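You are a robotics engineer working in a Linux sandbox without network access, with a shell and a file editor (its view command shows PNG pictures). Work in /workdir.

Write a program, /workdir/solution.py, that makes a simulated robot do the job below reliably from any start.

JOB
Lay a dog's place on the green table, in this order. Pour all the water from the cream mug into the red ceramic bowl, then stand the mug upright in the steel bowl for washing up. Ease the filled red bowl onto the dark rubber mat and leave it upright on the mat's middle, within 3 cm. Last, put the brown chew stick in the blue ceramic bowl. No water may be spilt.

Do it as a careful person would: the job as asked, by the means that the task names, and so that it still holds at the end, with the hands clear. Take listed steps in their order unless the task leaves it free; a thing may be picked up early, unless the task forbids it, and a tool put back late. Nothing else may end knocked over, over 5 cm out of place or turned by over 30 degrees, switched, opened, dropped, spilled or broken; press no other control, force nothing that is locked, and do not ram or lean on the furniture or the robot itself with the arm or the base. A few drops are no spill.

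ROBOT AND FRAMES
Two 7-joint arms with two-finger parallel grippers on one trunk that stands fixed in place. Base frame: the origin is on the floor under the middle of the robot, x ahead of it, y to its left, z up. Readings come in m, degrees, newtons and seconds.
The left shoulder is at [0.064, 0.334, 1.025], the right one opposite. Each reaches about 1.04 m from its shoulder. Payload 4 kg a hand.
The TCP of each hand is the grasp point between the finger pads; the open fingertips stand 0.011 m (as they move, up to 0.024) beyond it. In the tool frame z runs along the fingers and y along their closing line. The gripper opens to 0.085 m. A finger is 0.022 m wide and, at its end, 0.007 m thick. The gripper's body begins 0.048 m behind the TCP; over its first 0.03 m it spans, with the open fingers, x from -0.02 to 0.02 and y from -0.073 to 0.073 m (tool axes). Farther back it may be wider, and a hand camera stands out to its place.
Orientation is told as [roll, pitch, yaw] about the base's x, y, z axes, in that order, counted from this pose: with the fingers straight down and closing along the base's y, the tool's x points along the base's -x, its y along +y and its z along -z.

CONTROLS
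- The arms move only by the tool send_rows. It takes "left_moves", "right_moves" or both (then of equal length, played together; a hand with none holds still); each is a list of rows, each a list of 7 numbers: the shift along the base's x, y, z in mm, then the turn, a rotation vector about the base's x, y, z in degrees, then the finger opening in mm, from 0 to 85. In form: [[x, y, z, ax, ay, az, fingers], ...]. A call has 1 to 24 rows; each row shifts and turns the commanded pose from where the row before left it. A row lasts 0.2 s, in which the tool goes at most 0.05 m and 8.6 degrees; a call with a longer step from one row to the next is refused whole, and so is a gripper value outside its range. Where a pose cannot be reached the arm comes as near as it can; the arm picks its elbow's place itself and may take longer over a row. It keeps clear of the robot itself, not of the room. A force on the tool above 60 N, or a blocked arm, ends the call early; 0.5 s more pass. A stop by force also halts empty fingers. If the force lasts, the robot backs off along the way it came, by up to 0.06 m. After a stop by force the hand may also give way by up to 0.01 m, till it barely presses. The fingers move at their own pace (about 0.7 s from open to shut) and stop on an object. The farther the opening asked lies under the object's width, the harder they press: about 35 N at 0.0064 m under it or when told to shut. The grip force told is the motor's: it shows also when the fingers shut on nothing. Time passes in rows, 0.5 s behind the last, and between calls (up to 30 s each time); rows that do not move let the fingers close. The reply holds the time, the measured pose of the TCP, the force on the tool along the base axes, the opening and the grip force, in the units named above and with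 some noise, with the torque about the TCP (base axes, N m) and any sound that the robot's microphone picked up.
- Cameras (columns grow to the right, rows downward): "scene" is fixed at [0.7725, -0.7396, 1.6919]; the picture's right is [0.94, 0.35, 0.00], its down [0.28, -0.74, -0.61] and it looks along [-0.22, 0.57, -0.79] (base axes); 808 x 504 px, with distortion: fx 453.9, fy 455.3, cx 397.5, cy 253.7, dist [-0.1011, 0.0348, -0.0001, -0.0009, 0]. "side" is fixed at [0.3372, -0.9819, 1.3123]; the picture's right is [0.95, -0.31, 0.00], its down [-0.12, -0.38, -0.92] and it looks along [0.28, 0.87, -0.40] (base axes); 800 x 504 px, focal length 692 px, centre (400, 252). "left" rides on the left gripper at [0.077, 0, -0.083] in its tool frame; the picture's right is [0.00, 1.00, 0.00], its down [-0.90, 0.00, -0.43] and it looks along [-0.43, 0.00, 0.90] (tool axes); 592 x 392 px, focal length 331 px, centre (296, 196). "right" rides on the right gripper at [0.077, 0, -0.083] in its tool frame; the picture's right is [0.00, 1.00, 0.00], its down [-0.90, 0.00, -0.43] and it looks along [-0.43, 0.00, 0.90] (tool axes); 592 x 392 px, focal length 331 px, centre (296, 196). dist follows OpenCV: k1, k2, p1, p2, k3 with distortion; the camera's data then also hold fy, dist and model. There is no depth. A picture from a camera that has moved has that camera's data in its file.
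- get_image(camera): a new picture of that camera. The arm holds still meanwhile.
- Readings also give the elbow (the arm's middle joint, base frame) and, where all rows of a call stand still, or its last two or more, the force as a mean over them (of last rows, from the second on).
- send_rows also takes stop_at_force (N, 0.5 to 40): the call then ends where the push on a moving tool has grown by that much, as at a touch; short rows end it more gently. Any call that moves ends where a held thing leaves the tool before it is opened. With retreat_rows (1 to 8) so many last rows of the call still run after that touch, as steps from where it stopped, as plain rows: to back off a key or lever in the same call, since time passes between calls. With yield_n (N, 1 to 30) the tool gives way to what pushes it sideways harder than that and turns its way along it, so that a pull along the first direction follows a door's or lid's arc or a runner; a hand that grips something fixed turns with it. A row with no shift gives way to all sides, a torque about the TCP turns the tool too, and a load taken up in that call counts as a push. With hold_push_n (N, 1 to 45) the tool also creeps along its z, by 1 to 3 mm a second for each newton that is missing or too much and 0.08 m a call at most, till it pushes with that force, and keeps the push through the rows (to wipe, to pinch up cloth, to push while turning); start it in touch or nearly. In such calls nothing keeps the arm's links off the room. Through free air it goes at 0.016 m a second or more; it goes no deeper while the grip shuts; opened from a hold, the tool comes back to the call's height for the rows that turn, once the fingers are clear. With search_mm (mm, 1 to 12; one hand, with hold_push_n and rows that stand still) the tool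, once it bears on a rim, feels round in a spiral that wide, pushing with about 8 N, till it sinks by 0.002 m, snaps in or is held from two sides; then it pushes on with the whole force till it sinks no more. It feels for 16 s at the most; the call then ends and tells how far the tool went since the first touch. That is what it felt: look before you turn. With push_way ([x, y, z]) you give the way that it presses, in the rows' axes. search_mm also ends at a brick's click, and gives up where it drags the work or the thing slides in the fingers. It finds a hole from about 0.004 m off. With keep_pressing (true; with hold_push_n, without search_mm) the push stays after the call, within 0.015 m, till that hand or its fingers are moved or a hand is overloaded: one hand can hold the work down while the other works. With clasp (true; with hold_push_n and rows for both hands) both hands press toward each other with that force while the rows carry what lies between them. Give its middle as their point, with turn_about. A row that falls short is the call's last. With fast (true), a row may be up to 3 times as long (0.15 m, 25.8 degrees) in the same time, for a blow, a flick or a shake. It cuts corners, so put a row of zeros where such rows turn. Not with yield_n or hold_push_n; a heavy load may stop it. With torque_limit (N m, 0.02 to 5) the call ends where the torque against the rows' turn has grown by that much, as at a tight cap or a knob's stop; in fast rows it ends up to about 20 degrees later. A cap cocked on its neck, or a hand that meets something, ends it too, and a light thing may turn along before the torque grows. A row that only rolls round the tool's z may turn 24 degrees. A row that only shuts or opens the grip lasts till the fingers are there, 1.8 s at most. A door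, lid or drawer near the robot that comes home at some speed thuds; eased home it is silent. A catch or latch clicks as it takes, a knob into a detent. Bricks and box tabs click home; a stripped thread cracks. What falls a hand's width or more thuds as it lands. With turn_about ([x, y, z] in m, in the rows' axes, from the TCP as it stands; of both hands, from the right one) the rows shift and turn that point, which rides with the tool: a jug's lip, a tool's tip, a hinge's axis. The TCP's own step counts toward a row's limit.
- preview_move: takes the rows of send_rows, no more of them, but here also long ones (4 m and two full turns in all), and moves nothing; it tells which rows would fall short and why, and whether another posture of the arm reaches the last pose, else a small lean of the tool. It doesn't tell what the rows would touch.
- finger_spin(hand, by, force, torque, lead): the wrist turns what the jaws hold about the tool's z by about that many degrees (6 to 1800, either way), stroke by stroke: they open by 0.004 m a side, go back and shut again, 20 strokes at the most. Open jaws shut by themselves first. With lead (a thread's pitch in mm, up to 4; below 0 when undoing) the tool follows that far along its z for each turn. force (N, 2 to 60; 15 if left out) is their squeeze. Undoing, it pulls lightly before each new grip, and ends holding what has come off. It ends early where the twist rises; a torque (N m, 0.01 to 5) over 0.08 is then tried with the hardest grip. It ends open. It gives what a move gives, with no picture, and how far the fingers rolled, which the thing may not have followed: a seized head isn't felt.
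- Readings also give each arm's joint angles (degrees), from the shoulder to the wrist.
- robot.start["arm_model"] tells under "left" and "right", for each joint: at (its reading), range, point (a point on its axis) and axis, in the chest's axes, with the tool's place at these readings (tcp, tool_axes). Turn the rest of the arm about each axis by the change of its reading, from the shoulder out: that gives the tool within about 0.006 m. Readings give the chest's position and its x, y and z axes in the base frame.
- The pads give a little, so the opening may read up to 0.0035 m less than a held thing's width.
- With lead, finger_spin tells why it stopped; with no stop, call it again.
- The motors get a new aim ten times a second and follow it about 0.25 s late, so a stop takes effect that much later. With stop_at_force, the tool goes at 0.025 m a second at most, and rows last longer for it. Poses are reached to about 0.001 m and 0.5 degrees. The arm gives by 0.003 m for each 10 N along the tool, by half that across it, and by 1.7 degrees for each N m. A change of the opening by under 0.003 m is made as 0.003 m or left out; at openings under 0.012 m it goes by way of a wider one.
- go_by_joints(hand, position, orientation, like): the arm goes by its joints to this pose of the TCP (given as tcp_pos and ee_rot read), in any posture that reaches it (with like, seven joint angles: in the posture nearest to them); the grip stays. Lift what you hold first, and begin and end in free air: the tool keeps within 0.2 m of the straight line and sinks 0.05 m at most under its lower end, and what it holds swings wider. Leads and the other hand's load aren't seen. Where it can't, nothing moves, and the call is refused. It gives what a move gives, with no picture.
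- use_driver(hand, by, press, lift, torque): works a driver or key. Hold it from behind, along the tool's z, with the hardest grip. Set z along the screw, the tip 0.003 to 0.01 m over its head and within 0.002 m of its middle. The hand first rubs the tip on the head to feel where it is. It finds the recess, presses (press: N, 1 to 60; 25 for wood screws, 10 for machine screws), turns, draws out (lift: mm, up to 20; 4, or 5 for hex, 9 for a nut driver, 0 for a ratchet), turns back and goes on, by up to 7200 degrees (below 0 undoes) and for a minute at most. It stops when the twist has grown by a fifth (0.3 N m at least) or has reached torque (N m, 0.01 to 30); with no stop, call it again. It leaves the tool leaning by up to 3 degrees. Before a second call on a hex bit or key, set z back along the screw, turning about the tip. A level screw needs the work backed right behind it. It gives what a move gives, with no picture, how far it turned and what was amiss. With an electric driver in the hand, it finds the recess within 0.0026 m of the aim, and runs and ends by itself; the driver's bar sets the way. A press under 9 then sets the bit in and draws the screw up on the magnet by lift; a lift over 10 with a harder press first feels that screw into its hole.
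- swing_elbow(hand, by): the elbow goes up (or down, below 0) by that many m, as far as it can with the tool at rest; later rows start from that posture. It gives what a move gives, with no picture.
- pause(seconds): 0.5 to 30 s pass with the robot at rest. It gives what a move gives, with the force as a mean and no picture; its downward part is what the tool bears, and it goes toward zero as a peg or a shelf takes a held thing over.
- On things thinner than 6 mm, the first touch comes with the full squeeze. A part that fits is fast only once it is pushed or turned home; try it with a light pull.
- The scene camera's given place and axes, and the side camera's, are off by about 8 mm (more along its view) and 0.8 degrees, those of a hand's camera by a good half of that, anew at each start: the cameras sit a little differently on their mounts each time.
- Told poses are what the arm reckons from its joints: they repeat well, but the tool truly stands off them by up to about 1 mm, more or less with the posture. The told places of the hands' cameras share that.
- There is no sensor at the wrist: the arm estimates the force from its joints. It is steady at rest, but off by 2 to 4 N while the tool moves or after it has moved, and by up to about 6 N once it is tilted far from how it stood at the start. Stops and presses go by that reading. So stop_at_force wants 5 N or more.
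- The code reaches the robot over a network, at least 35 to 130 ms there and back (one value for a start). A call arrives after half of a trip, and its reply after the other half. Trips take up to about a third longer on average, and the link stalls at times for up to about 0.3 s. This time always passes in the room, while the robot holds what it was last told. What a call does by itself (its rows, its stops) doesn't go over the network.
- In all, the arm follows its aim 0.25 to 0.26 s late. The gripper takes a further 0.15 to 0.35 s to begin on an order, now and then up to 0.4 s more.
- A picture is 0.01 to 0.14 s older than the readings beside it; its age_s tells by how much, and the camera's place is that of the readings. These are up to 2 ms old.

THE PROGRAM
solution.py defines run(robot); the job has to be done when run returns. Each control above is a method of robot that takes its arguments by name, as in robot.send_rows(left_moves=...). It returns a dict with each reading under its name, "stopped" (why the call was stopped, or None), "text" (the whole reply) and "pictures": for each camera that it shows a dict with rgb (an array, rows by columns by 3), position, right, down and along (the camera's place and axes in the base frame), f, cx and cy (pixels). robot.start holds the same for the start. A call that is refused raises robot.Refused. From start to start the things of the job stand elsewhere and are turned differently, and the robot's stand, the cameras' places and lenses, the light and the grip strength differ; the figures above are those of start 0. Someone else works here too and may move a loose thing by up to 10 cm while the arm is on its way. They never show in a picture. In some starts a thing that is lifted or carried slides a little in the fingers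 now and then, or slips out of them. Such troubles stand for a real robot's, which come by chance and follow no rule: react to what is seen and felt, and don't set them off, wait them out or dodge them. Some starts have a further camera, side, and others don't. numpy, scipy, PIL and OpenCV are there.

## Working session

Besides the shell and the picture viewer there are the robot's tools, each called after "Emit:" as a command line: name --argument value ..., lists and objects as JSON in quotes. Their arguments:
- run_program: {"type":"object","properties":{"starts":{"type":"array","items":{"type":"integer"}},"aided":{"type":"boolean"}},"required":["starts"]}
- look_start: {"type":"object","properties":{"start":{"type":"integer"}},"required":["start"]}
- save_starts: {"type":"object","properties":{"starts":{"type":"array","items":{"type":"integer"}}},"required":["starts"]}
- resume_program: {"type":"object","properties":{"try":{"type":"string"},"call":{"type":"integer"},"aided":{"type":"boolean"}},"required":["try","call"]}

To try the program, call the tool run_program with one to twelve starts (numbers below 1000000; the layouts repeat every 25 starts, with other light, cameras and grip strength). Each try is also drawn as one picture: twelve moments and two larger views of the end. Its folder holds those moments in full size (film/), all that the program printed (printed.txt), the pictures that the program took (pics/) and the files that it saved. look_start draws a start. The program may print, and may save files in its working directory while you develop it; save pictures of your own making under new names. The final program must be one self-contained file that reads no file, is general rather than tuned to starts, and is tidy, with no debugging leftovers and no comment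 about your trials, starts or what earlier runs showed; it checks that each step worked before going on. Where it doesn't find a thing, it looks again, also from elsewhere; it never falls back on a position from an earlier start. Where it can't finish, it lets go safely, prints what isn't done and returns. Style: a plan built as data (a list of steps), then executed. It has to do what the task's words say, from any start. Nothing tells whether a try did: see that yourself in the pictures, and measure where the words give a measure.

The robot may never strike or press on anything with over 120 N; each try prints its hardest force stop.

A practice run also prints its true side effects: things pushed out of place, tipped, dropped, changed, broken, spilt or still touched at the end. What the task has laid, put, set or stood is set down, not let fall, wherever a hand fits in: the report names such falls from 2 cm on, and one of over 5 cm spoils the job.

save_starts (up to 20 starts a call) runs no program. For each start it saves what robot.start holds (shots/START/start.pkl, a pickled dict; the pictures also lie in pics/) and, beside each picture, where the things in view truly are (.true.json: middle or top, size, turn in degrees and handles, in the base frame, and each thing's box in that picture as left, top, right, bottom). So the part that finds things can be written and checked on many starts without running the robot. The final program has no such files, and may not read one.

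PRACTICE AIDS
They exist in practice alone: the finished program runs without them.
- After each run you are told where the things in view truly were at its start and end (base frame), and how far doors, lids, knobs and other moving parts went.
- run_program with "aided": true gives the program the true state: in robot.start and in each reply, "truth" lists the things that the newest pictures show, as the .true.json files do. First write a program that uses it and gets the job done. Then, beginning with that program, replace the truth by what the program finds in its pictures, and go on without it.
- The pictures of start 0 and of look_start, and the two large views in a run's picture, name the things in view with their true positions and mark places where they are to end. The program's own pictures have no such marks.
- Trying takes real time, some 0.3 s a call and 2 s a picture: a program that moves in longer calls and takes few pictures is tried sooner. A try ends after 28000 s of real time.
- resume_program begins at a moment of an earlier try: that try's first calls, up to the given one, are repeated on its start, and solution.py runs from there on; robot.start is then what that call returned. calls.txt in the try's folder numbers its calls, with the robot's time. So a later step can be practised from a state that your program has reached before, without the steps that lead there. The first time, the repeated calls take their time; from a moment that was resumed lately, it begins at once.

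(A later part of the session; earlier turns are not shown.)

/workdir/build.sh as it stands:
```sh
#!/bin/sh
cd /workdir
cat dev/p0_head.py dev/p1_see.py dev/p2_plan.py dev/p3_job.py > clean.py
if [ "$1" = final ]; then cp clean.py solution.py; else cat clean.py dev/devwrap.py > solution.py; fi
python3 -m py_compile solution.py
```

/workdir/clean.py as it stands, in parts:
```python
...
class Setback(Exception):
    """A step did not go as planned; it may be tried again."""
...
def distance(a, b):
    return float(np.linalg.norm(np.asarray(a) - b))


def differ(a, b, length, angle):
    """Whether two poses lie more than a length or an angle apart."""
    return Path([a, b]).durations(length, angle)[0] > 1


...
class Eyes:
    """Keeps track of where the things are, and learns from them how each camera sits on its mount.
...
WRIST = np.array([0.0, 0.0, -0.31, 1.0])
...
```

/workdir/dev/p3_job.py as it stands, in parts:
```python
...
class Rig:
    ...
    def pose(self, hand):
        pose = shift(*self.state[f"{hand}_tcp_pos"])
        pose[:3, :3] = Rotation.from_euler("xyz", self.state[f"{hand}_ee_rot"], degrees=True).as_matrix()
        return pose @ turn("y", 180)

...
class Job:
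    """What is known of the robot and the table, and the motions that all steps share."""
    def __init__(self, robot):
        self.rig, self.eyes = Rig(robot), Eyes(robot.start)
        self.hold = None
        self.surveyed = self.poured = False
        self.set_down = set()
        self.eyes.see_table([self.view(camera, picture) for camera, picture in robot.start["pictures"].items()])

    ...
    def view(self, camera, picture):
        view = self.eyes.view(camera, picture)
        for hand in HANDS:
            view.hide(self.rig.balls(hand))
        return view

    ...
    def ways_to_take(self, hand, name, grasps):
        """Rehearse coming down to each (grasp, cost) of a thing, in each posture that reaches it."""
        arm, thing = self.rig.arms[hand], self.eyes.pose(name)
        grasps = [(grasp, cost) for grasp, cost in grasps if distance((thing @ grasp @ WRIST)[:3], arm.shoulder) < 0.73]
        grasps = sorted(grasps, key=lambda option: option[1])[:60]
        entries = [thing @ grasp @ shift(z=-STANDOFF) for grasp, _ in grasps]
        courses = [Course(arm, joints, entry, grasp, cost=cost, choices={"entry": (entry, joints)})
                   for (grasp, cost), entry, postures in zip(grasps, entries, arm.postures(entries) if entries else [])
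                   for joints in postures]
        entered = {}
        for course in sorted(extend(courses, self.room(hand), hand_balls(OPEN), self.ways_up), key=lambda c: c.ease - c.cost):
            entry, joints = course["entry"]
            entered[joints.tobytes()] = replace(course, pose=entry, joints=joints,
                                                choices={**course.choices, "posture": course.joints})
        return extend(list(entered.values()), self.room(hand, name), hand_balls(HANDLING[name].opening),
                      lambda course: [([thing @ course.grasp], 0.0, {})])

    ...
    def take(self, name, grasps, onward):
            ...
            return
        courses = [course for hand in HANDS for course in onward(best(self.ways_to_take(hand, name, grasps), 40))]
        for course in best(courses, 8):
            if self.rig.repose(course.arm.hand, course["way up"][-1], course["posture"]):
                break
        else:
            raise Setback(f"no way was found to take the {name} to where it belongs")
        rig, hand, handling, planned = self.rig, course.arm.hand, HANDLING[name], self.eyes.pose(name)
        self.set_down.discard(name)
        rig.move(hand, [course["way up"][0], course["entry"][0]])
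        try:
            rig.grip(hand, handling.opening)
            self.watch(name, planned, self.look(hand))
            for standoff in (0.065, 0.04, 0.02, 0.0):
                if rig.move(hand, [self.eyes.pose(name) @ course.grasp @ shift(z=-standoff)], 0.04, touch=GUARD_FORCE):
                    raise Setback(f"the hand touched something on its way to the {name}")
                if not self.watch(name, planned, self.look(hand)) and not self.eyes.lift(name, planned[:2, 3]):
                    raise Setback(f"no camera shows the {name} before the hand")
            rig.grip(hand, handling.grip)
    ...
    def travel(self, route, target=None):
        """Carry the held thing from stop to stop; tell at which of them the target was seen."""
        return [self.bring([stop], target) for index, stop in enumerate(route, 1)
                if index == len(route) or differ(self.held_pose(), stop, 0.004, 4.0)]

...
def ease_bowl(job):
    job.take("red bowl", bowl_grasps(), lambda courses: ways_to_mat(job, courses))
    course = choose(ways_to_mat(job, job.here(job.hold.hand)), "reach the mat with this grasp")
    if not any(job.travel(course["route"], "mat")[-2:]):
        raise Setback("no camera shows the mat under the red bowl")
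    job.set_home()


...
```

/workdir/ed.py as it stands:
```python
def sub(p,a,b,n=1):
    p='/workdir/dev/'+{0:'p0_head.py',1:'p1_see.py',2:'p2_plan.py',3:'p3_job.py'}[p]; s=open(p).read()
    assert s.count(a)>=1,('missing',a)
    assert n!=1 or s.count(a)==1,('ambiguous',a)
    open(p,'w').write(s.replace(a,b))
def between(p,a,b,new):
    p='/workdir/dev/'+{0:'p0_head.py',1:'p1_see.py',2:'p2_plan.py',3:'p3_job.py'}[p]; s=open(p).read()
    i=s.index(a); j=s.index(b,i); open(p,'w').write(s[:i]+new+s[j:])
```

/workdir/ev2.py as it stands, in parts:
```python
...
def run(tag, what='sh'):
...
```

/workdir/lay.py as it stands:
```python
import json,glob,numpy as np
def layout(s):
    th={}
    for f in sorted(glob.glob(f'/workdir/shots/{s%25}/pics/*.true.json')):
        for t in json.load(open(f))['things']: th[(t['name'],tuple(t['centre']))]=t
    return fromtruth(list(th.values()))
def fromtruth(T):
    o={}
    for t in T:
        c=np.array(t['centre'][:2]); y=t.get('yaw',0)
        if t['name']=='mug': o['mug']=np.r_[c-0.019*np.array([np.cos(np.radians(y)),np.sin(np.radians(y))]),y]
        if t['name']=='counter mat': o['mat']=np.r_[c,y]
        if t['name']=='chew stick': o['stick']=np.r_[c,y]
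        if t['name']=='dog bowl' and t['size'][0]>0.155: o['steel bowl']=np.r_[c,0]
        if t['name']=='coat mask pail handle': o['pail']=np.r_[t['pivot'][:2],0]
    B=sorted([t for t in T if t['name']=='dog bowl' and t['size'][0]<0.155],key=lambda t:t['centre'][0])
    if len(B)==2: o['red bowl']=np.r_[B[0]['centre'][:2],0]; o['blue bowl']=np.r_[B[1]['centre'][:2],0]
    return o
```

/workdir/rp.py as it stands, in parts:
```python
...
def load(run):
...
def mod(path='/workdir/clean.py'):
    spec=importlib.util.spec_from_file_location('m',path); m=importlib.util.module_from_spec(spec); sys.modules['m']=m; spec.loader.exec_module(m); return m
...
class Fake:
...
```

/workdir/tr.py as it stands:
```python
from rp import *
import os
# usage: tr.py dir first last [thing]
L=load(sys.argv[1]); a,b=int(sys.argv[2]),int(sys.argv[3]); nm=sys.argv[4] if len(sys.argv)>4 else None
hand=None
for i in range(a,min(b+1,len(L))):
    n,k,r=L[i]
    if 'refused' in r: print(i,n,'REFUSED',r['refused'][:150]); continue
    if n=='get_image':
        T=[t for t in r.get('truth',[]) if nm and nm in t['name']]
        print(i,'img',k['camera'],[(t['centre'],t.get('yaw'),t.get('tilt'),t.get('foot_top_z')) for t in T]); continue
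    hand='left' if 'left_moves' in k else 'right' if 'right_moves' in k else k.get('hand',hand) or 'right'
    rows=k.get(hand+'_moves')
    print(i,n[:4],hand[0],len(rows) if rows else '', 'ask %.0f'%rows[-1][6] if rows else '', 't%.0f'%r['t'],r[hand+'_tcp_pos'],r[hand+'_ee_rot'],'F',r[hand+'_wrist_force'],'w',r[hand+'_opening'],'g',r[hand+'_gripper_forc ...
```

View /workdir/runs/015_start9/film.png

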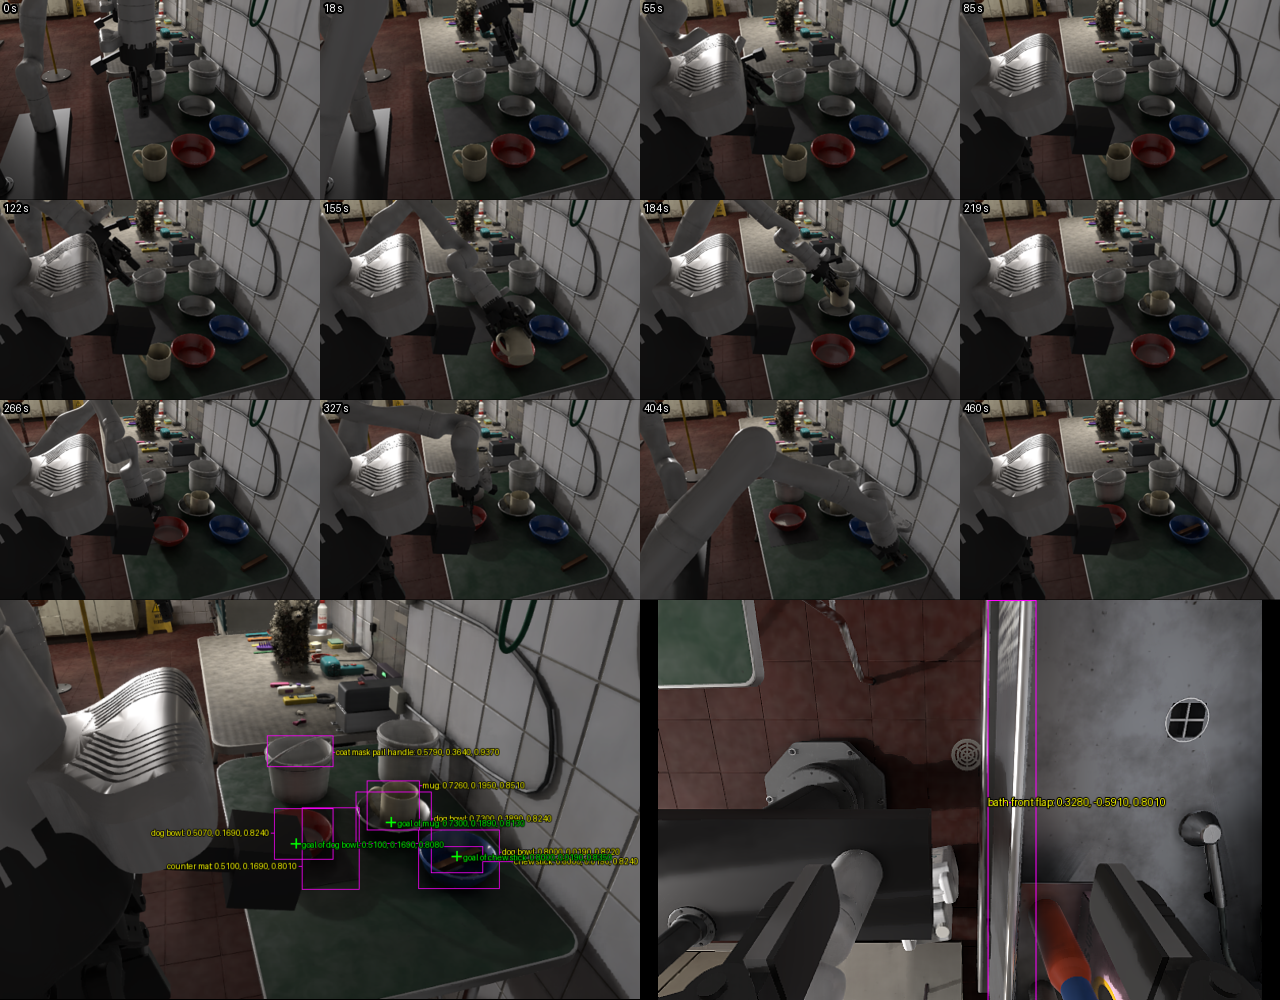

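```bash
cd /workdir && cat > ev3.py <<'E'
from rp import *
import traceback
for tag in sys.argv[1:]:
    L=load(tag); m=mod(); F=Fake(L); out=[]
    of=m.Eyes.follow; ow=m.Job.watch
    cur=[]
    def fo(self,name,view):
        r=of(self,name,view); cur.append((view.camera.name,r)); return r
    def wa(job,name,planned,view):
        cur.clear()
        try: return ow(job,name,planned,view)
        finally:
            c='-' if not cur[-1][1] else {'scene':'c','side':'s'}.get(cur[-1][0],'H')
            key=name[:5]+('*' if job.hold else '')
            if not out or out[-1][0]!=key: out.append([key,''])
            out[-1][1]+=c
    m.Eyes.follow=fo; m.Job.watch=wa; m.print=lambda *a: None
    try: m.run(F)
    except End as e: print(e)
    except Exception: traceback.print_exc(limit=-2)
    print(tag,' '.join('%s:%s'%tuple(o) for o in out),flush=True)
E
(python3 ev3.py 15_1 15_2 15_8 15_9 15_10 15_11 > /tmp/a.txt &  python3 ev2.py h 15_1 15_2 15_11 > /tmp/b.txt; wait); cat /tmp/a.txt; grep -v "mug est.*true [0-9][0-9]" /tmp/b.txt
```

```text
15_1 mug:HHHHH red b*:HHHHHccHc steel*:cHc red b:HHHHH mat*:cc stick:HHHHH blue *:HH
15_2 mug:HHHHH red b*:cHHHHHHcc steel*:cHc red b:HHHHH mat*:cc stick:HHHHH blue *:cH
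15_8 mug:HHHHH red b*:cHHHHccHs steel*:cHc red b:HHHHH mat*:cc stick:HHHHH blue *:cH
15_9 mug:HHHHHHHHHH red b*:HHHHHHHHc steel*:HHc red b:HHHHH mat*:-- red b:HHHHH mat*:HH stick:HHHHH blue *:HH
15_10 mug:HHHHH red b*:HHHHHHHHc steel*:Hc red b:HHHHc mat*:cc stick:HHHHH blue *:cH
15_11 mug:HHHHH red b*:HHHcccccc steel*:HHc red b:HHHHH mat*:cccc stick:HHHHH blue *:cH
== 15_1
   28 mug est [ 0.   0.5 -0.4] first [ 0.   0.5 -0.4] tilt 0.1 true 0 
   30 mug est [0.5 0.6 0.6] first [0.5 0.6 0.6] tilt 0.1 true 0 
   32 mug est [0.3 0.  0.2] first [0.3 0.  0.2] tilt 0.6 true 1 
   54 mug est [0.4 0.7 2.4] first [ 0.6  0.3 -0. ] tilt 0.3 true 1 
   55 mug est [-0.6  0.7  2.4] first [-0.4  0.3 -0. ] tilt 0.3 true 1 
   57 mug est [0.3 1.6 2.3] first [ 0.7  1.3 -0.2] tilt 0.2 true 1 
   60 mug est [-0.4  0.8  3. ] first [0.  0.5 0.5] tilt 0.2 true 1 
   62 mug est [-0.1  0.3  2.8] first [0.3 0.  0.3] tilt 0.1 true 1 
   96 red bowl est [-1.9  2.4  2.1] first [-0.3 -5.4  0.3] tilt 0.6 true 1 *
   98 red bowl est [-1.6  2.3  2.3] first [-0.  -5.5  0.5] tilt 0.3 true 1 
   101 red bowl est [-1.7  2.5  2.8] first [-0.1 -5.4  1. ] tilt 0.2 true 1 
   135 stick est [0.9 1.4 0.6] first [0.9 1.4 0.6] tilt 0.0 true 4 
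   137 stick est [ 1.1  1.9 -0.2] first [ 1.1  1.9 -0.2] tilt 0.1 true 4 
   139 stick est [1.4 1.6 0.2] first [1.4 1.6 0.2] tilt 0.1 true 5 
== 15_2
   28 mug est [-0.1 -0.   0.5] first [-0.1 -0.   0.5] tilt 0.0 true 0 
   30 mug est [-0.5 -0.7  0.4] first [-0.5 -0.7  0.4] tilt 0.0 true 0 
   33 mug est [ 0.1 -1.2  0.4] first [ 0.1 -1.2  0.4] tilt 0.2 true 0 
   54 mug est [-0.6  0.2  4.2] first [-0.6 -0.5  0.3] tilt 0.4 true 0 
   55 mug est [0.4 0.2 4.2] first [ 0.4 -0.5  0.3] tilt 0.4 true 0 
   57 mug est [0.1 0.5 4.4] first [ 0.1 -0.2  0.5] tilt 0.2 true 0 
   60 mug est [-0.3  0.5  3.9] first [-0.4 -0.3 -0. ] tilt 0.2 true 0 
   62 mug est [ 0.2 -0.1  3.8] first [ 0.1 -0.9 -0.1] tilt 0.2 true 0 
   96 red bowl est [-1.8 -1.5  1.1] first [-0.3  6.5  1.2] tilt 1.4 true 1 *
   98 red bowl est [-1.1 -1.6  1.1] first [-1.7  6.5  1.1] tilt 0.2 true 1 
   101 red bowl est [-0.9 -1.7  1.1] first [-3.6  5.9  1.1] tilt 0.3 true 1 
   135 stick est [ 1.  -0.2  0.2] first [ 1.  -0.2  0.2] tilt 0.0 true 0 
   137 stick est [ 0.  -0.9  0.1] first [ 0.  -0.9  0.1] tilt 0.0 true 0 
   140 stick est [ 1.3 -1.   0.9] first [ 1.3 -1.   0.9] tilt 0.4 true 1 
== 15_11
   28 mug est [-1.1 -1.1  0.2] first [ 0.7 -0.7  0.3] tilt 3.2 true 0 *
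   30 mug est [-0.6 -0.9 -0.1] first [ 1.2 -0.5  0. ] tilt 0.4 true 3 
   32 mug est [-0.6 -0.1  0.1] first [1.2 0.2 0.3] tilt 0.3 true 4 
   57 mug est [-0.8 -0.4  0.4] first [1.  0.  0.6] tilt 0.5 true 4 
   58 mug est [-0.8 -0.4  0.4] first [1.  0.  0.6] tilt 0.5 true 4 
   60 mug est [-1.1 -1.   0.1] first [ 0.7 -0.6  0.2] tilt 0.1 true 4 
   62 mug est [-1.3 -1.1 -0.1] first [ 0.5 -0.7  0.1] tilt 0.0 true 3 
   64 mug est [-1.  -0.6 -0.3] first [ 0.8 -0.2 -0.1] tilt 0.0 true 3 
   98 red bowl est [-1.8 -0.7  1.7] first [1.4 3.  0.6] tilt 0.2 true 1 *
   100 red bowl est [-1.4 -0.2  1.6] first [1.8 3.5 0.5] tilt 0.2 true 1 
   103 red bowl est [-1.3 -0.2  1.1] first [ 1.9  3.5 -0. ] tilt 0.2 true 1 
   106 red bowl est [-1.8  0.1  1.9] first [1.5 3.8 0.8] tilt 0.3 true 0 
   109 red bowl est [-2.  -0.1  1.2] first [1.2 3.5 0.1] tilt 0.3 true 1 
   143 stick est [ 0.  -1.6  0.7] first [ 0.  -1.6  0.7] tilt 0.0 true 0 
   145 stick est [ 0.2 -1.3  3.3] first [ 0.2 -1.3  3.3] tilt 0.0 true 0 
   148 stick est [-0.5 -1.4  2.9] first [-0.5 -1.4  2.9] tilt 0.2 true 0 
```

```bash
cd /workdir && python3 tr.py 14_0 60 79 | cut -c1-150; python3 - <<'E'
from rp import *
L=load('14_0')
print(L[66][1]); r=L[65][2]; print(r['right_joint angles'], r['left_joint angles'])
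for i in range(67,79):
    if L[i][0]=='go_by_joints': print(i,L[i][1]['hand'],np.round(L[i][1]['like']),L[i][2][L[i][1]['hand']+'_joint angles'])
print(L[0][2]['arm_model']['right']['range'])
E
```

```text
60 img scene []
61 send r 13 ask 0 t121 [0.7757, -0.0562, 0.8867] [-0.9, 45.3, 167.7] F [-3.4, 2.2, -0.2] w 0.0789 g 34.2 
62 send r 12 ask 0 t124 [0.7781, -0.0566, 0.8766] [-0.4, 45.2, 168.0] F [-2.2, 0.6, 5.0] w 0.0789 g 34.3 
63 send r 1 ask 85 t126 [0.7781, -0.0566, 0.8769] [-0.3, 45.2, 168.0] F [-1.7, 0.6, 1.1] w 0.0851 g 0.0 
64 send r 12 ask 85 t129 [0.7084, -0.0419, 0.9444] [-0.3, 45.2, 168.0] F [-0.9, 0.8, 1.3] w 0.0851 g 0.0 
65 send r 8 ask 85 t131 [0.6881, -0.0423, 1.0901] [-0.4, 45.2, 168.0] F [1.0, 3.3, 2.0] w 0.0851 g 0.1 
66 go_by_joints REFUSED it found no way there; nothing moved
67 img scene []
68 img side []
69 go_b r   t140 [0.6622, -0.2776, 1.1908] [-0.2, 25.1, 155.1] F [-2.4, 3.6, 0.6] w 0.0851 g 0.0 
70 img right []
71 go_b r   t145 [0.6623, -0.218, 1.19] [-0.3, 25.0, -135.3] F [-1.0, 0.9, 2.0] w 0.0851 g 0.1 
72 img right []
73 go_b r   t147 [0.2996, -0.508, 1.2198] [0.0, 10.2, 180.0] F [-2.7, 2.0, -0.8] w 0.0851 g 0.1 
74 go_b l   t153 [0.5985, 0.0453, 1.1901] [0.2, 25.0, -155.0] F [-2.4, 1.7, -0.4] w 0.0851 g 0.1 
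75 img left []
76 go_b l   t157 [0.5886, -0.0819, 1.1907] [0.3, 25.0, 135.2] F [-0.7, 1.6, -0.9] w 0.0851 g 0.2 
77 img left []
78 go_b l   t160 [0.2994, 0.5169, 1.2198] [-0.1, 10.0, 179.9] F [-0.9, 1.0, 0.1] w 0.0851 g 0.0 
79 go_b r   t175 [0.5925, -0.2397, 1.0896] [-16.5, 0.1, 50.2] F [-0.7, 2.0, -1.7] w 0.0851 g 0.1 
{'hand': 'right', 'position': [0.3, -0.507975176, 1.22], 'orientation': [1.2722218725854067e-14, 10.000000000000002, 180.0], 'like': [-21.901388388890727, -7.151195320204076, 18.018963001946503, 81.67679949441343, -4.2292913461575985, 97.4232382027575, 39.13452256474361]}
[12.2, 42.2, -54.7, 70.1, -101.3, -74.3, 96.2] [-21.7, -6.5, 19.9, 81.1, -4.5, 97.4, 40.8]
69 right [ 15.  27.   5.  50.  12.  82. -35.] [15.7, 26.4, 6.8, 50.9, 11.0, 82.0, -34.5]
71 right [ -3.  30. -11.  46. -10.  85.  38.] [-3.7, 30.1, -12.9, 45.7, -9.0, 85.1, 37.6]
73 right [-22.  -7.  18.  82.  -4.  97.  39.] [-21.4, -7.4, 18.6, 81.9, -4.2, 97.2, 39.1]
74 left [ 39.  35.  -1.  36.  23.  97. -59.] [38.9, 35.1, 0.2, 36.0, 22.2, 96.6, -58.7]
76 left [ 31.  36. -17.  35.   8.  84.   4.] [30.4, 36.4, -17.2, 34.9, 8.7, 84.7, 3.9]
78 left [-23.  -6.  19.  81.  -5.  98.  41.] [-22.3, -6.5, 19.3, 81.2, -4.4, 97.4, 40.8]
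[[-175.0, 175.0], [-126.0, 126.0], [-175.0, 175.0], [2.0, 145.0], [-175.0, 175.0], [-117.0, 117.0], [-175.0, 175.0]]
```

```bash
cd /workdir && python3 - <<'E'
from ed import *
sub(3,'''    if not any(job.travel(course["route"], "mat")[-2:]):
        raise Setback("no camera shows the mat under the red bowl")
''','''    job.travel(course["route"], "mat")
''')
sub(3,'''        self.set_down = set()
''','''        self.set_down, self.tried = set(), []
''')
sub(3,'''        """Rehearse coming down to each (grasp, cost) of a thing, in each posture that reaches it."""
        arm, thing = self.rig.arms[hand], self.eyes.pose(name)
        grasps = [(grasp, cost) for grasp, cost in grasps if distance((thing @ grasp @ WRIST)[:3], arm.shoulder) < 0.73]
''','''        """Rehearse coming down to each (grasp, cost) of a thing in each posture. What was tried before costs more."""
        arm, thing = self.rig.arms[hand], self.eyes.pose(name)
        tried = [pose for *what, pose in self.tried if what == [name, hand]]
        grasps = [(grasp, cost + 0.15 * sum(not differ(thing @ grasp, pose, 0.2, 15.0) for pose in tried))
                  for grasp, cost in grasps if distance((thing @ grasp @ WRIST)[:3], arm.shoulder) < 0.73]
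''')
sub(3,'''        self.set_down.discard(name)
''','''        self.set_down.discard(name)
        self.tried.append((name, hand, planned @ course.grasp))
''')
E
./build.sh
```

```text
(no output)
```

Emit:
run_program --starts '[12,13,14,15,16,17,18,19]' --aided true

```text
start 12: the program ran to its end; ended at 325 s after 157 calls; force stops 0; side effects: none; picture: runs/016_start12/film.png
truly, at the start (base frame, m): mug middle [0.375, -0.043, 0.847], turned 179.0 degrees; dog bowl middle [0.56, -0.06, 0.822], turned 180.0 degrees; dog bowl middle [0.67, 0.19, 0.824], turned 180.0 degrees; counter mat middle [0.416, 0.159, 0.801], turned -7.0 degrees; chew stick middle [0.748, -0.145, 0.807], turned -89.0 degrees; dog bowl middle [0.74, 0.02, 0.822], turned 180.0 degrees; coat mask pail handle middle [0.519, 0.365, 0.937], turned to 42.3 degrees (shut -100.0, open 100.0)
truly, at the end (base frame, m): mug middle [0.659, 0.191, 0.851], turned 179.0 degrees; dog bowl middle [0.416, 0.157, 0.824], turned 175.0 degrees; dog bowl middle [0.67, 0.19, 0.824], turned 180.0 degrees; counter mat middle [0.416, 0.159, 0.801], turned -7.0 degrees; chew stick middle [0.741, 0.02, 0.824], turned -89.0 degrees; dog bowl middle [0.74, 0.02, 0.822], turned 180.0 degrees; coat mask pail handle middle [0.519, 0.365, 0.937], turned to 42.3 degrees (shut -100.0, open 100.0); bath front flap middle [0.328, -0.541, 0.801], turned to -0.0 degrees (shut 0.0, open 88.0); coat mask pail middle [0.505, 0.4, 0.856], turned -158.0 degrees
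truly, parts that move: coat mask pail handle turns from -100 (shut) to 100 (open) degrees: 42.3 at the start, 42.3 to 42.3 on the way, 42.3 at the end; bath front flap turns from 0 (shut) to 88 (open) degrees: -0 at the start, -0 to -0 on the way, -0 at the end; coat balm pail handle turns from -100 (shut) to 100 (open) degrees: 100 at the start, 100 to 100 on the way, 100 at the end
[0] look  [14] pour  [28]   slide mug 2.9 mm 3.6 deg
[42]   slide mug 3.2 mm 0.8 deg
[53] stand [64] look  [78] ease  [93]   slide red bowl 6.9 mm 1.3 deg
[103] look  [118] put t [142] look  [157] the d real 549 s, cpu 29 s, 293 MB

start 13: the program ran to its end; ended at 396 s after 184 calls; force stops 0; side effects: none; picture: runs/016_start13/film.png
truly, at the start (base frame, m): mug middle [0.423, -0.12, 0.847], turned 176.0 degrees; dog bowl middle [0.578, -0.16, 0.822], turned -180.0 degrees; dog bowl middle [0.703, 0.083, 0.824], turned 74.0 degrees; counter mat middle [0.468, 0.07, 0.801], turned -90.0 degrees; chew stick middle [0.786, -0.283, 0.807], turned 71.0 degrees; dog bowl middle [0.743, -0.107, 0.822], turned -1.0 degrees; coat mask pail handle middle [0.537, 0.265, 0.937], turned to 42.3 degrees (shut -100.0, open 100.0); coat mask pail middle [0.523, 0.3, 0.856], turned -158.0 degrees; folding grooming table middle [0.606, 0.09, 0.4], turned -180.0 degrees
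truly, at the end (base frame, m): mug middle [0.694, 0.089, 0.851], turned 155.0 degrees; dog bowl middle [0.47, 0.07, 0.824], turned -175.0 degrees; dog bowl middle [0.703, 0.083, 0.824], turned 74.0 degrees; counter mat middle [0.468, 0.07, 0.801], turned -90.0 degrees; chew stick middle [0.744, -0.108, 0.824], turned 72.0 degrees; dog bowl middle [0.743, -0.107, 0.822], turned -1.0 degrees; bath front flap middle [0.378, -0.641, 0.801], turned to -0.0 degrees (shut 0.0, open 88.0); coat mask pail handle middle [0.537, 0.265, 0.937], turned to 42.3 degrees (shut -100.0, open 100.0)
truly, parts that move: coat mask pail handle turns from -100 (shut) to 100 (open) degrees: 42.3 at the start, 42.3 to 42.3 on the way, 42.3 at the end; bath front flap turns from 0 (shut) to 88 (open) degrees: -0 at the start, -0 to -0 on the way, -0 at the end; coat balm pail handle turns from -100 (shut) to 100 (open) degrees: 100 at the start, 100 to 100 on the way, 100 at the end
[0] look  [14] pour  [28]   slide mug 5.5 mm 0.4 deg
[36]   slide mug 3.0 mm 1.7 deg
[57] stand [68] look  [82] ease  [97]   slide red bowl 3.7 mm 1.1 deg
[107] look  [122] put t [131]   setback: the stick has been moved
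[131] look  [146] put t [169] look  [184] the d real 634 s, cpu 34 s, 288 MB

start 14: the program ran to its end; ended at 343 s after 155 calls; force stops 0; side effects: none; picture: runs/016_start14/film.png
truly, at the start (base frame, m): mug middle [0.449, 0.062, 0.847], turned -147.0 degrees; dog bowl middle [0.62, 0.057, 0.822], turned 180.0 degrees; dog bowl middle [0.73, 0.307, 0.824], turned 180.0 degrees; counter mat middle [0.51, 0.287, 0.801], turned -90.0 degrees; chew stick middle [0.76, -0.062, 0.807], turned 40.0 degrees; dog bowl middle [0.854, 0.107, 0.822], turned 77.0 degrees
truly, at the end (base frame, m): mug middle [0.721, 0.299, 0.851], turned -146.0 degrees; dog bowl middle [0.512, 0.286, 0.824], turned -174.0 degrees; dog bowl middle [0.73, 0.307, 0.824], turned 180.0 degrees; counter mat middle [0.51, 0.287, 0.801], turned -90.0 degrees; chew stick middle [0.854, 0.107, 0.824], turned 41.0 degrees; dog bowl middle [0.854, 0.107, 0.822], turned 77.0 degrees; coat mask pail handle middle [0.579, 0.482, 0.937], turned to 42.3 degrees (shut -100.0, open 100.0); bath front flap middle [0.328, -0.541, 0.801], turned to -0.0 degrees (shut 0.0, open 88.0)
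truly, parts that move: bath front flap turns from 0 (shut) to 88 (open) degrees: -0 at the start, -0 to -0 on the way, -0 at the end; coat mask pail handle turns from -100 (shut) to 100 (open) degrees: 42.3 at the start, 42.3 to 42.3 on the way, 42.3 at the end; coat balm pail handle turns from -100 (shut) to 100 (open) degrees: 100 at the start, 100 to 100 on the way, 100 at the end
[0] look  [14] pour  [54] stand [63] look  [77] ease  [92]   slide red bowl 8.7 mm 1.5 deg
[101] look  [116] put t [140] look  [155] the d real 559 s, cpu 26 s, 293 MB

start 15: the program ran to its end; ended at 407 s after 192 calls; force stops 0; side effects: none; picture: runs/016_start15/film.png
truly, at the start (base frame, m): mug middle [0.46, -0.317, 0.847], turned -101.0 degrees; dog bowl middle [0.62, -0.191, 0.822], turned 180.0 degrees; dog bowl middle [0.73, 0.059, 0.824], turned 180.0 degrees; counter mat middle [0.51, 0.039, 0.801], turned -90.0 degrees; chew stick middle [0.768, -0.315, 0.807], turned -112.0 degrees; dog bowl middle [0.8, -0.111, 0.822], turned 180.0 degrees; coat mask pail handle middle [0.579, 0.234, 0.937], turned to 42.3 degrees (shut -100.0, open 100.0); coat mask pail middle [0.565, 0.269, 0.856], turned -158.0 degrees; folding grooming table middle [0.648, 0.059, 0.4], turned 180.0 degrees
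truly, at the end (base frame, m): mug middle [0.749, 0.056, 0.851], turned -14.0 degrees; dog bowl middle [0.51, 0.044, 0.824], turned 178.0 degrees; dog bowl middle [0.73, 0.059, 0.824], turned -180.0 degrees; counter mat middle [0.51, 0.039, 0.801], turned -90.0 degrees; chew stick middle [0.799, -0.112, 0.825], turned -112.0 degrees; dog bowl middle [0.8, -0.111, 0.822], turned 180.0 degrees; bath front flap middle [0.328, -0.641, 0.801], turned to -0.0 degrees (shut 0.0, open 88.0)
truly, parts that move: coat mask pail handle turns from -100 (shut) to 100 (open) degrees: 42.3 at the start, 42.3 to 42.3 on the way, 42.3 at the end; bath front flap turns from 0 (shut) to 88 (open) degrees: -0 at the start, -0 to -0 on the way, -0 at the end; coat balm pail handle turns from -100 (shut) to 100 (open) degrees: 100 at the start, 100 to 100 on the way, 100 at the end
[0] look  [14] pour  [28]   slide mug 3.5 mm 0.7 deg
[32]   stop: stopped in row 5 (left hand): the held thing left the tool; the commanded pose is now the measured one
[32]   setback: stopped in row 5 (left hand): the held thing left the tool; the commanded pose is now the measured one
[32] look  [48] pour  [62]   slide mug 2.6 mm 4.2 deg
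[89] stand [100] look  [114] ease  [129]   slide red bowl 3.5 mm 0.7 deg
[134]   slide red bowl 3.8 mm 0.5 deg
[138] look  [153] put t [177] look  [192] the d real 651 s, cpu 32 s, 292 MB

start 16: the program ran to its end; ended at 314 s after 158 calls; force stops 0; side effects: none; picture: runs/016_start16/film.png
truly, at the start (base frame, m): mug middle [0.441, -0.126, 0.847], turned -106.0 degrees; dog bowl middle [0.596, -0.06, 0.822], turned 180.0 degrees; dog bowl middle [0.706, 0.19, 0.824], turned 180.0 degrees; counter mat middle [0.486, 0.17, 0.801], turned -90.0 degrees; chew stick middle [0.765, -0.185, 0.807], turned 92.0 degrees; dog bowl middle [0.798, -0.006, 0.822], turned -80.0 degrees; coat mask pail handle middle [0.555, 0.365, 0.937], turned to 42.3 degrees (shut -100.0, open 100.0)
truly, at the end (base frame, m): mug middle [0.721, 0.189, 0.851], turned -6.0 degrees; dog bowl middle [0.485, 0.173, 0.824], turned -175.0 degrees; dog bowl middle [0.706, 0.19, 0.824], turned 180.0 degrees; counter mat middle [0.486, 0.17, 0.801], turned -90.0 degrees; chew stick middle [0.8, -0.006, 0.824], turned 107.0 degrees; dog bowl middle [0.798, -0.006, 0.822], turned -80.0 degrees; shampoo bottle middle [0.14, -0.625, 0.876], turned 180.0 degrees; coat mask pail handle middle [0.555, 0.365, 0.937], turned to 42.3 degrees (shut -100.0, open 100.0); bath salts box middle [0.1, -0.715, 0.873], turned 180.0 degrees
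truly, parts that move: coat mask pail handle turns from -100 (shut) to 100 (open) degrees: 42.3 at the start, 42.3 to 42.3 on the way, 42.3 at the end; coat balm pail handle turns from -100 (shut) to 100 (open) degrees: 100 at the start, 100 to 100 on the way, 100 at the end; bath front flap turns from 0 (shut) to 88 (open) degrees: -0 at the start, -0 to -0 on the way, -0 at the end
[0] look  [14] pour  [43]   slide mug 3.7 mm 0.8 deg
[55] stand [64] look  [78] ease  [94]   slide red bowl 3.6 mm 1.0 deg
[103] look  [118] put t [143] look  [158] the d real 537 s, cpu 26 s, 284 MB

start 17: the program ran to its end; ended at 430 s after 202 calls; force stops 0; side effects: none; picture: runs/016_start17/film.png
truly, at the start (base frame, m): mug middle [0.455, -0.156, 0.847], turned -101.0 degrees; dog bowl middle [0.61, -0.12, 0.822], turned -92.0 degrees; dog bowl middle [0.73, 0.17, 0.824], turned 180.0 degrees; counter mat middle [0.51, 0.15, 0.801], turned -90.0 degrees; chew stick middle [0.848, -0.188, 0.807], turned 143.0 degrees; dog bowl middle [0.826, -0.035, 0.822], turned 18.0 degrees; coat mask pail handle middle [0.579, 0.345, 0.937], turned to 42.3 degrees (shut -100.0, open 100.0); coat mask pail middle [0.565, 0.38, 0.856], turned -158.0 degrees; folding grooming table middle [0.648, 0.17, 0.4], turned 180.0 degrees
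truly, at the end (base frame, m): mug middle [0.743, 0.158, 0.851], turned -42.0 degrees; dog bowl middle [0.509, 0.152, 0.824], turned -106.0 degrees; dog bowl middle [0.73, 0.17, 0.824], turned 180.0 degrees; counter mat middle [0.51, 0.15, 0.801], turned -90.0 degrees; chew stick middle [0.824, -0.036, 0.824], turned 157.0 degrees; dog bowl middle [0.826, -0.035, 0.822], turned 19.0 degrees; coat mask pail handle middle [0.579, 0.345, 0.937], turned to 42.3 degrees (shut -100.0, open 100.0); bath front flap middle [0.328, -0.641, 0.801], turned to -0.0 degrees (shut 0.0, open 88.0)
truly, parts that move: coat mask pail handle turns from -100 (shut) to 100 (open) degrees: 42.3 at the start, 42.3 to 42.3 on the way, 42.3 at the end; bath front flap turns from 0 (shut) to 88 (open) degrees: -0 at the start, -0 to -0 on the way, -0 at the end; coat balm pail handle turns from -100 (shut) to 100 (open) degrees: 100 at the start, 100 to 100 on the way, 100 at the end
[0] look  [14] pour  [37]   slide mug 1.9 mm 3.5 deg
[56] stand [68] look  [82] ease  [99]   slide red bowl 6.1 mm 2.5 deg
[102]   slide red bowl 6.4 mm 1.4 deg
[102]   setback: the red bowl is sliding out of the fingers
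[102] look  [104]   slide red bowl 5.6 mm 1.6 deg
[106]   slide red bowl 3.3 mm 3.1 deg
[124] ease  [139]   slide red bowl 3.1 mm 0.8 deg
[148] look  [163] put t [187] look  [202] the d real 681 s, cpu 35 s, 296 MB

start 18: the program ran to its end; ended at 341 s after 164 calls; force stops 0; side effects: none; picture: runs/016_start18/film.png
truly, at the start (base frame, m): mug middle [0.384, -0.18, 0.847], turned 180.0 degrees; dog bowl middle [0.544, -0.246, 0.822], turned -94.0 degrees; dog bowl middle [0.682, 0.09, 0.824], turned 180.0 degrees; counter mat middle [0.462, 0.07, 0.801], turned -90.0 degrees; chew stick middle [0.659, -0.066, 0.807], turned -90.0 degrees; dog bowl middle [0.787, -0.112, 0.822], turned -108.0 degrees; coat mask pail handle middle [0.531, 0.265, 0.937], turned to 42.3 degrees (shut -100.0, open 100.0); coat mask pail middle [0.517, 0.3, 0.856], turned -158.0 degrees; folding grooming table middle [0.6, 0.09, 0.4], turned 180.0 degrees; coat balm pail handle middle [0.823, 0.254, 0.904], turned to 100.0 degrees (shut -100.0, open 100.0)
truly, at the end (base frame, m): mug middle [0.671, 0.096, 0.851], turned 157.0 degrees; dog bowl middle [0.464, 0.068, 0.824], turned -86.0 degrees; dog bowl middle [0.682, 0.09, 0.824], turned 180.0 degrees; counter mat middle [0.462, 0.07, 0.801], turned -90.0 degrees; chew stick middle [0.786, -0.11, 0.824], turned -119.0 degrees; dog bowl middle [0.788, -0.11, 0.822], turned -109.0 degrees; bath front flap middle [0.328, -0.641, 0.801], turned to -0.0 degrees (shut 0.0, open 88.0); coat mask pail handle middle [0.531, 0.265, 0.937], turned to 42.3 degrees (shut -100.0, open 100.0)
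truly, parts that move: coat mask pail handle turns from -100 (shut) to 100 (open) degrees: 42.3 at the start, 42.3 to 42.3 on the way, 42.3 at the end; coat balm pail handle turns from -100 (shut) to 100 (open) degrees: 100 at the start, 100 to 100 on the way, 100 at the end; bath front flap turns from 0 (shut) to 88 (open) degrees: -0 at the start, -0 to -0 on the way, -0 at the end
[0] look  [14] pour  [39]   slide mug 3.7 mm 2.2 deg
[48]   slide mug 5.0 mm 0.2 deg
[54]   slide mug 4.7 mm 1.7 deg
[57]   slide mug 1.5 mm 3.0 deg
[57] stand [68] look  [83] ease  [98]   slide red bowl 4.7 mm 0.7 deg
[108]   slide red bowl 4.8 mm 2.5 deg
[111] look  [126] put t [145]   slide stick 2.3 mm 3.5 deg
[149] look  [164] the d real 593 s, cpu 27 s, 294 MB

start 19: the program ran to its end; ended at 335 s after 165 calls; force stops 0; side effects: none; picture: runs/016_start19/film.png
truly, at the start (base frame, m): mug middle [0.456, -0.165, 0.847], turned -47.0 degrees; dog bowl middle [0.62, -0.046, 0.822], turned -180.0 degrees; dog bowl middle [0.73, 0.204, 0.824], turned -180.0 degrees; counter mat middle [0.51, 0.184, 0.801], turned -90.0 degrees; chew stick middle [0.88, -0.094, 0.807], turned -20.0 degrees; dog bowl middle [0.8, 0.034, 0.822], turned -180.0 degrees; coat mask pail handle middle [0.579, 0.379, 0.937], turned to 42.3 degrees (shut -100.0, open 100.0)
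truly, at the end (base frame, m): mug middle [0.734, 0.191, 0.851], turned -65.0 degrees; dog bowl middle [0.51, 0.184, 0.824], turned -175.0 degrees; dog bowl middle [0.73, 0.204, 0.824], turned -180.0 degrees; counter mat middle [0.51, 0.184, 0.801], turned -90.0 degrees; chew stick middle [0.801, 0.035, 0.824], turned -20.0 degrees; dog bowl middle [0.8, 0.034, 0.822], turned -180.0 degrees; coat mask pail handle middle [0.579, 0.379, 0.937], turned to 42.3 degrees (shut -100.0, open 100.0); bath front flap middle [0.328, -0.591, 0.801], turned to -0.0 degrees (shut 0.0, open 88.0)
truly, parts that move: coat mask pail handle turns from -100 (shut) to 100 (open) degrees: 42.3 at the start, 42.3 to 42.3 on the way, 42.3 at the end; bath front flap turns from 0 (shut) to 88 (open) degrees: -0 at the start, -0 to -0 on the way, -0 at the end; coat balm pail handle turns from -100 (shut) to 100 (open) degrees: 100 at the start, 100 to 100 on the way, 100 at the end
[0] look  [14] pour  [28]   slide mug 3.1 mm 1.1 deg
[43]   slide mug 3.7 mm 0.4 deg
[59] stand [66]   slide mug 3.0 mm 0.2 deg
[71] look  [85] ease  [100]   slide red bowl 3.9 mm 1.1 deg
[111] look  [126] put t [150] look  [165] the d real 595 s, cpu 29 s, 292 MB
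```

```bash
cd /workdir && python3 tr.py 16_15 26 40 mug | cut -c1-170; python3 ev2.py h 16_17 16_18 16_13 16_12 | grep -v "stick"
```

```text
26 send l 1 ask 0 t67 [0.4639, -0.2994, 0.8725] [0.0, 45.1, 84.3] F [-2.9, -1.9, -1.5] w 0.0785 g 39.1 
27 send l 8 ask 0 t69 [0.4635, -0.3001, 0.8854] [0.0, 45.0, 84.3] F [-1.9, -1.5, -5.1] w 0.0785 g 38.5 
28 img left [([0.46, -0.318, 0.86], -101.0, 0, [0.812, 0.907])]
29 send l 6 ask 0 t71 [0.4639, -0.2989, 0.9317] [0.0, 45.6, 84.3] F [-2.4, -1.2, -5.6] w 0.0785 g 39.0 
30 img left [([0.46, -0.317, 0.907], -101.0, 1, [0.858, 0.955])]
31 img scene [([0.46, -0.317, 0.907], -101.0, 1, [0.858, 0.955])]
32 send l 17 ask 0 t74 [0.4873, -0.2758, 0.9314] [0.2, 45.8, 98.5] F [-3.2, -2.5, 0.6] w 0.0279 g 0.1 stopped in row 5 (left hand): 
33 send l 1 ask 85 t76 [0.4874, -0.2757, 0.9315] [0.1, 45.8, 98.5] F [-3.4, -2.3, 0.7] w 0.0851 g 0.0 
34 send l 12 ask 85 t79 [0.4766, -0.2047, 1.0005] [0.1, 45.8, 98.4] F [-2.8, -1.8, -0.2] w 0.0851 g 0.1 
35 send l 6 ask 85 t81 [0.4761, -0.2056, 1.0912] [0.1, 45.8, 98.4] F [-0.8, -1.1, 1.4] w 0.0851 g 0.2 
36 go_b l   t86 [0.3, 0.5193, 1.2203] [0.1, 10.1, 179.9] F [0.7, -1.9, -0.8] w 0.0851 g 0.1 
37 img scene [([0.479, -0.299, 0.847], -87.0, 0, [0.799, 0.895])]
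38 img side [([0.479, -0.299, 0.847], -87.0, 0, [0.799, 0.895])]
39 go_b r   t92 [0.6103, -0.1569, 1.1897] [0.1, 24.9, 155.2] F [-4.5, -0.5, -2.1] w 0.0851 g 0.0 
40 img right [([0.479, -0.299, 0.847], -87.0, 0, [0.799, 0.895])]
== 16_17
   28 mug est [ 1.3  0.2 -0.3] first [ 1.3  0.2 -0.3] tilt 0.1 true 0 
   30 mug est [ 0.5 -0.3 -0.1] first [ 0.5 -0.3 -0.1] tilt 0.0 true 0 
   33 mug est [0.8 0.2 0.4] first [0.8 0.2 0.4] tilt 0.0 true 0 
   35 mug est [1.1 0.1 0.3] first [1.1 0.1 0.3] tilt 29.6 true 30 
   37 mug est [-2.3  1.9 -0.2] first [ 0.6 -0.4 -0.8] tilt 47.4 true 45 *
   39 mug est [-2.8  2.1  1.2] first [ 0.3  0.4 -0.1] tilt 59.8 true 58 
   41 mug est [-2.5  1.2  1. ] first [ 0.6 -0.  -0.8] tilt 72.5 true 70 
   45 mug est [-2.5  1.2  2. ] first [ 0.4  0.2 -0.3] tilt 83.7 true 81 
   47 mug est [-1.7  1.   1.7] first [ 0.8  0.1 -1. ] tilt 98.2 true 96 
   49 mug est [-1.4  1.7  2.7] first [ 0.7  0.7 -0.3] tilt 112.0 true 110 
   53 mug est [-3.1  2.2  0.6] first [ 0.   0.4 -0.4] tilt 56.3 true 54 
   55 mug est [-0.1  2.9 -2.1] first [ 0.9 -0.2 -0.3] tilt 0.3 true 4 
   56 mug est [-0.1  2.9 -2.1] first [ 0.9 -0.2 -0.3] tilt 0.3 true 4 
   58 mug est [-2.3  2.8 -1.9] first [ 0.1  0.6 -0.1] tilt 0.1 true 4 
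   61 mug est [-3.   2.1 -2. ] first [ 0.2  1.3 -0.2] tilt 0.2 true 4 
   63 mug est [-3.2  1.4 -1.6] first [0.1 0.6 0.2] tilt 0.3 true 4 
   97 red bowl est [-0.5  1.7  1.4] first [-0.5  1.7  1.4] tilt 0.3 true 1 
   99 red bowl est [-0.5  1.6  0.4] first [-1.6  2.8  5.8] tilt 2.6 true 4 *
   102 red bowl est [-2.1  2.   1.4] first [-2.1  6.3 14.1] tilt 1.0 true 1 *
   104 red bowl est [-2.2  2.  -1.3] first [-1.7  5.7 18.9] tilt 1.6 true 5 *
   106 red bowl est [-1.4  3.2 -2.6] first [ 0.2  6.1 23.6] tilt 2.9 true 7 *
   139 red bowl est [ 0.3 -2.   2.1] first [-0.3  0.6  0.6] tilt 0.8 true 0 *
   141 red bowl est [ 0.2 -2.4  1.8] first [-0.5  0.1  0.3] tilt 0.1 true 1 
   144 red bowl est [ 0.  -2.6  2.1] first [-0.7 -0.1  0.6] tilt 0.1 true 1 
== 16_18
   28 mug est [-0.8 -1.7 -0.2] first [-0.8 -1.7 -0.2] tilt 0.1 true 0 
   30 mug est [-0.7 -1.8  0.3] first [-0.7 -1.8  0.3] tilt 0.1 true 0 
   32 mug est [-0.7 -1.   0.9] first [-0.7 -1.   0.9] tilt 0.2 true 0 
   34 mug est [-3.9 -1.2  5.2] first [-3.9 -1.2  5.2] tilt 30.0 true 28 
   36 mug est [-4.9 -0.6  4.5] first [-4.9 -0.6  4.5] tilt 44.8 true 43 
   39 mug est [-3.3  1.5  3.2] first [-6.9  0.3  6.2] tilt 58.9 true 56 *
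   42 mug est [-2.9  1.7  3.3] first [-6.9  0.4  5.6] tilt 71.9 true 69 
   45 mug est [-3.4  1.2  2.4] first [-7.8  0.1  4. ] tilt 83.9 true 81 
   48 mug est [-6.9  2.8  5.7] first [-8.4  1.1  2.9] tilt 97.8 true 95 *
   50 mug est [-6.7  4.4  5. ] first [-7.8  3.3  1.7] tilt 112.1 true 109 
   54 mug est [-2.8  1.   2.6] first [-6.8  0.   6. ] tilt 55.0 true 54 *
   56 mug est [-2.4  0.7  3.4] first [-5.9  1.1  7.4] tilt 0.3 true 2 
   57 mug est [-0.9 -1.4  2.7] first [-5.9  1.1  7.4] tilt 2.8 true 2 *
   59 mug est [-1.4 -2.2  2.7] first [-6.3  0.3  7.5] tilt 1.5 true 1 
   61 mug est [-0.8 -1.6  3. ] first [-5.6  0.9  7.9] tilt 0.2 true 1 
   63 mug est [-0.3 -2.   2.3] first [-5.1  0.4  7.2] tilt 0.0 true 1 
   98 red bowl est [-2.3 -0.5  1.7] first [-3.3 -5.7  2. ] tilt 0.7 true 2 *
   100 red bowl est [-1.9  0.2  1.3] first [-2.9 -5.   1.6] tilt 0.4 true 1 
   103 red bowl est [-1.6 -0.3  2. ] first [-2.7 -5.5  2.3] tilt 0.1 true 1 
   106 red bowl est [-2.  -0.5  1.2] first [-3.1 -5.7  1.5] tilt 0.1 true 1 
   108 red bowl est [-3.2  0.1  2.5] first [-3.9 -3.2  7.2] tilt 2.5 true 3 *
== 16_13
   28 mug est [-0.6  3.6  4. ] first [-0.1  0.3 -0.3] tilt 0.5 true 0 *
   30 mug est [-0.6  3.8  4.5] first [-0.1  0.5  0.2] tilt 0.0 true 0 
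   32 mug est [1.3 2.9 4.4] first [-0.4  0.1  0.1] tilt 0.1 true 0 
   34 mug est [2.1 4.3 2. ] first [-0.   0.1 -0.6] tilt 29.8 true 30 
   36 mug est [1.4 2.6 2.1] first [-0.2  0.  -0.8] tilt 46.1 true 45 *
   39 mug est [1.2 3.5 1.7] first [-0.   0.1 -0.4] tilt 59.7 true 59 
   42 mug est [0.2 4.6 0.1] first [-0.6  0.7 -1.2] tilt 72.3 true 72 
   45 mug est [-0.6  5.  -0.6] first [-1.   0.9 -1.1] tilt 83.9 true 83 
   48 mug est [-0.6  4.6 -1.8] first [-0.3  0.5 -1.3] tilt 97.8 true 97 
   50 mug est [-1.4  4.5 -2.8] first [-0.4  0.7 -1.3] tilt 112.0 true 111 
   54 mug est [0.6 3.6 2.3] first [-0.7  0.4 -0.1] tilt 56.2 true 55 
   56 mug est [-0.6  1.1  4.3] first [-0.4  0.3  0.2] tilt 0.1 true 1 
   57 mug est [-0.6  1.1  4.3] first [-0.4  0.3  0.2] tilt 0.1 true 1 
   59 mug est [-0.6  0.8  3.6] first [-0.3 -0.1 -0.5] tilt 0.3 true 2 
   61 mug est [-1.4  1.2  4.5] first [-0.9  0.4  0.4] tilt 0.1 true 2 
   63 mug est [-0.7  1.2  4.4] first [-0.2  0.4  0.3] tilt 0.1 true 1 
   97 red bowl est [-1.4  0.2  1.7] first [-2.4 -4.1  0.5] tilt 0.8 true 1 *
   99 red bowl est [-1.8  0.4  0.9] first [-2.8 -3.8 -0.4] tilt 0.4 true 1 
   103 red bowl est [-1.1  0.2  1. ] first [-2.1 -4.1 -0.3] tilt 0.3 true 1 
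== 16_12
   28 mug est [-3.7  2.9  2.7] first [-1.6  1.   0.3] tilt 3.6 true 0 *
   30 mug est [-3.6  2.8  2.3] first [-1.3  1.  -0.1] tilt 0.1 true 4 
   32 mug est [-4.1  2.7  1.7] first [-1.7  0.9 -0.7] tilt 0.3 true 4 
   34 mug est [-3.5  2.7  1.8] first [-0.7  0.7  0.1] tilt 29.6 true 27 
   36 mug est [-4.   3.4  1.1] first [-0.8  1.6 -0. ] tilt 45.1 true 43 
   38 mug est [-5.3  2.2  0.1] first [-1.8  0.9 -0.4] tilt 59.8 true 57 
   40 mug est [-4.6  1.8 -0.7] first [-1.   0.9 -0.7] tilt 72.2 true 70 
   42 mug est [-3.1  3.1 -0.2] first [-2.   1.5 -1. ] tilt 83.1 true 81 *
   44 mug est [-2.5  2.7 -1.4] first [-1.   1.2 -1.7] tilt 98.1 true 96 
   46 mug est [-3.3  1.8 -1.8] first [-1.6  0.6 -1.6] tilt 112.2 true 110 
   50 mug est [-1.3  2.1  1.7] first [-1.   0.7  0.1] tilt 56.5 true 55 
   52 mug est [-2.2  0.6  1.2] first [-2.1  1.1 -0.8] tilt 0.3 true 3 
   53 mug est [-2.2  0.6  1.2] first [-2.1  1.1 -0.8] tilt 0.3 true 3 
   55 mug est [-1.9  0.1  1.9] first [-1.8  0.6 -0.1] tilt 0.2 true 3 
   57 mug est [-2.2  0.2  1.4] first [-2.   0.7 -0.6] tilt 0.1 true 3 
   59 mug est [-2.8  1.1  1.4] first [-2.6  1.7 -0.6] tilt 0.1 true 3 
   93 red bowl est [-1.7  2.9  0.5] first [4.7 0.1 0.1] tilt 1.4 true 0 *
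   95 red bowl est [-1.3  2.5  1.3] first [ 5.2 -0.3  0.7] tilt 0.1 true 1 
   98 red bowl est [-1.2  3.   1.9] first [5.3 0.2 1.3] tilt 0.1 true 1 
```

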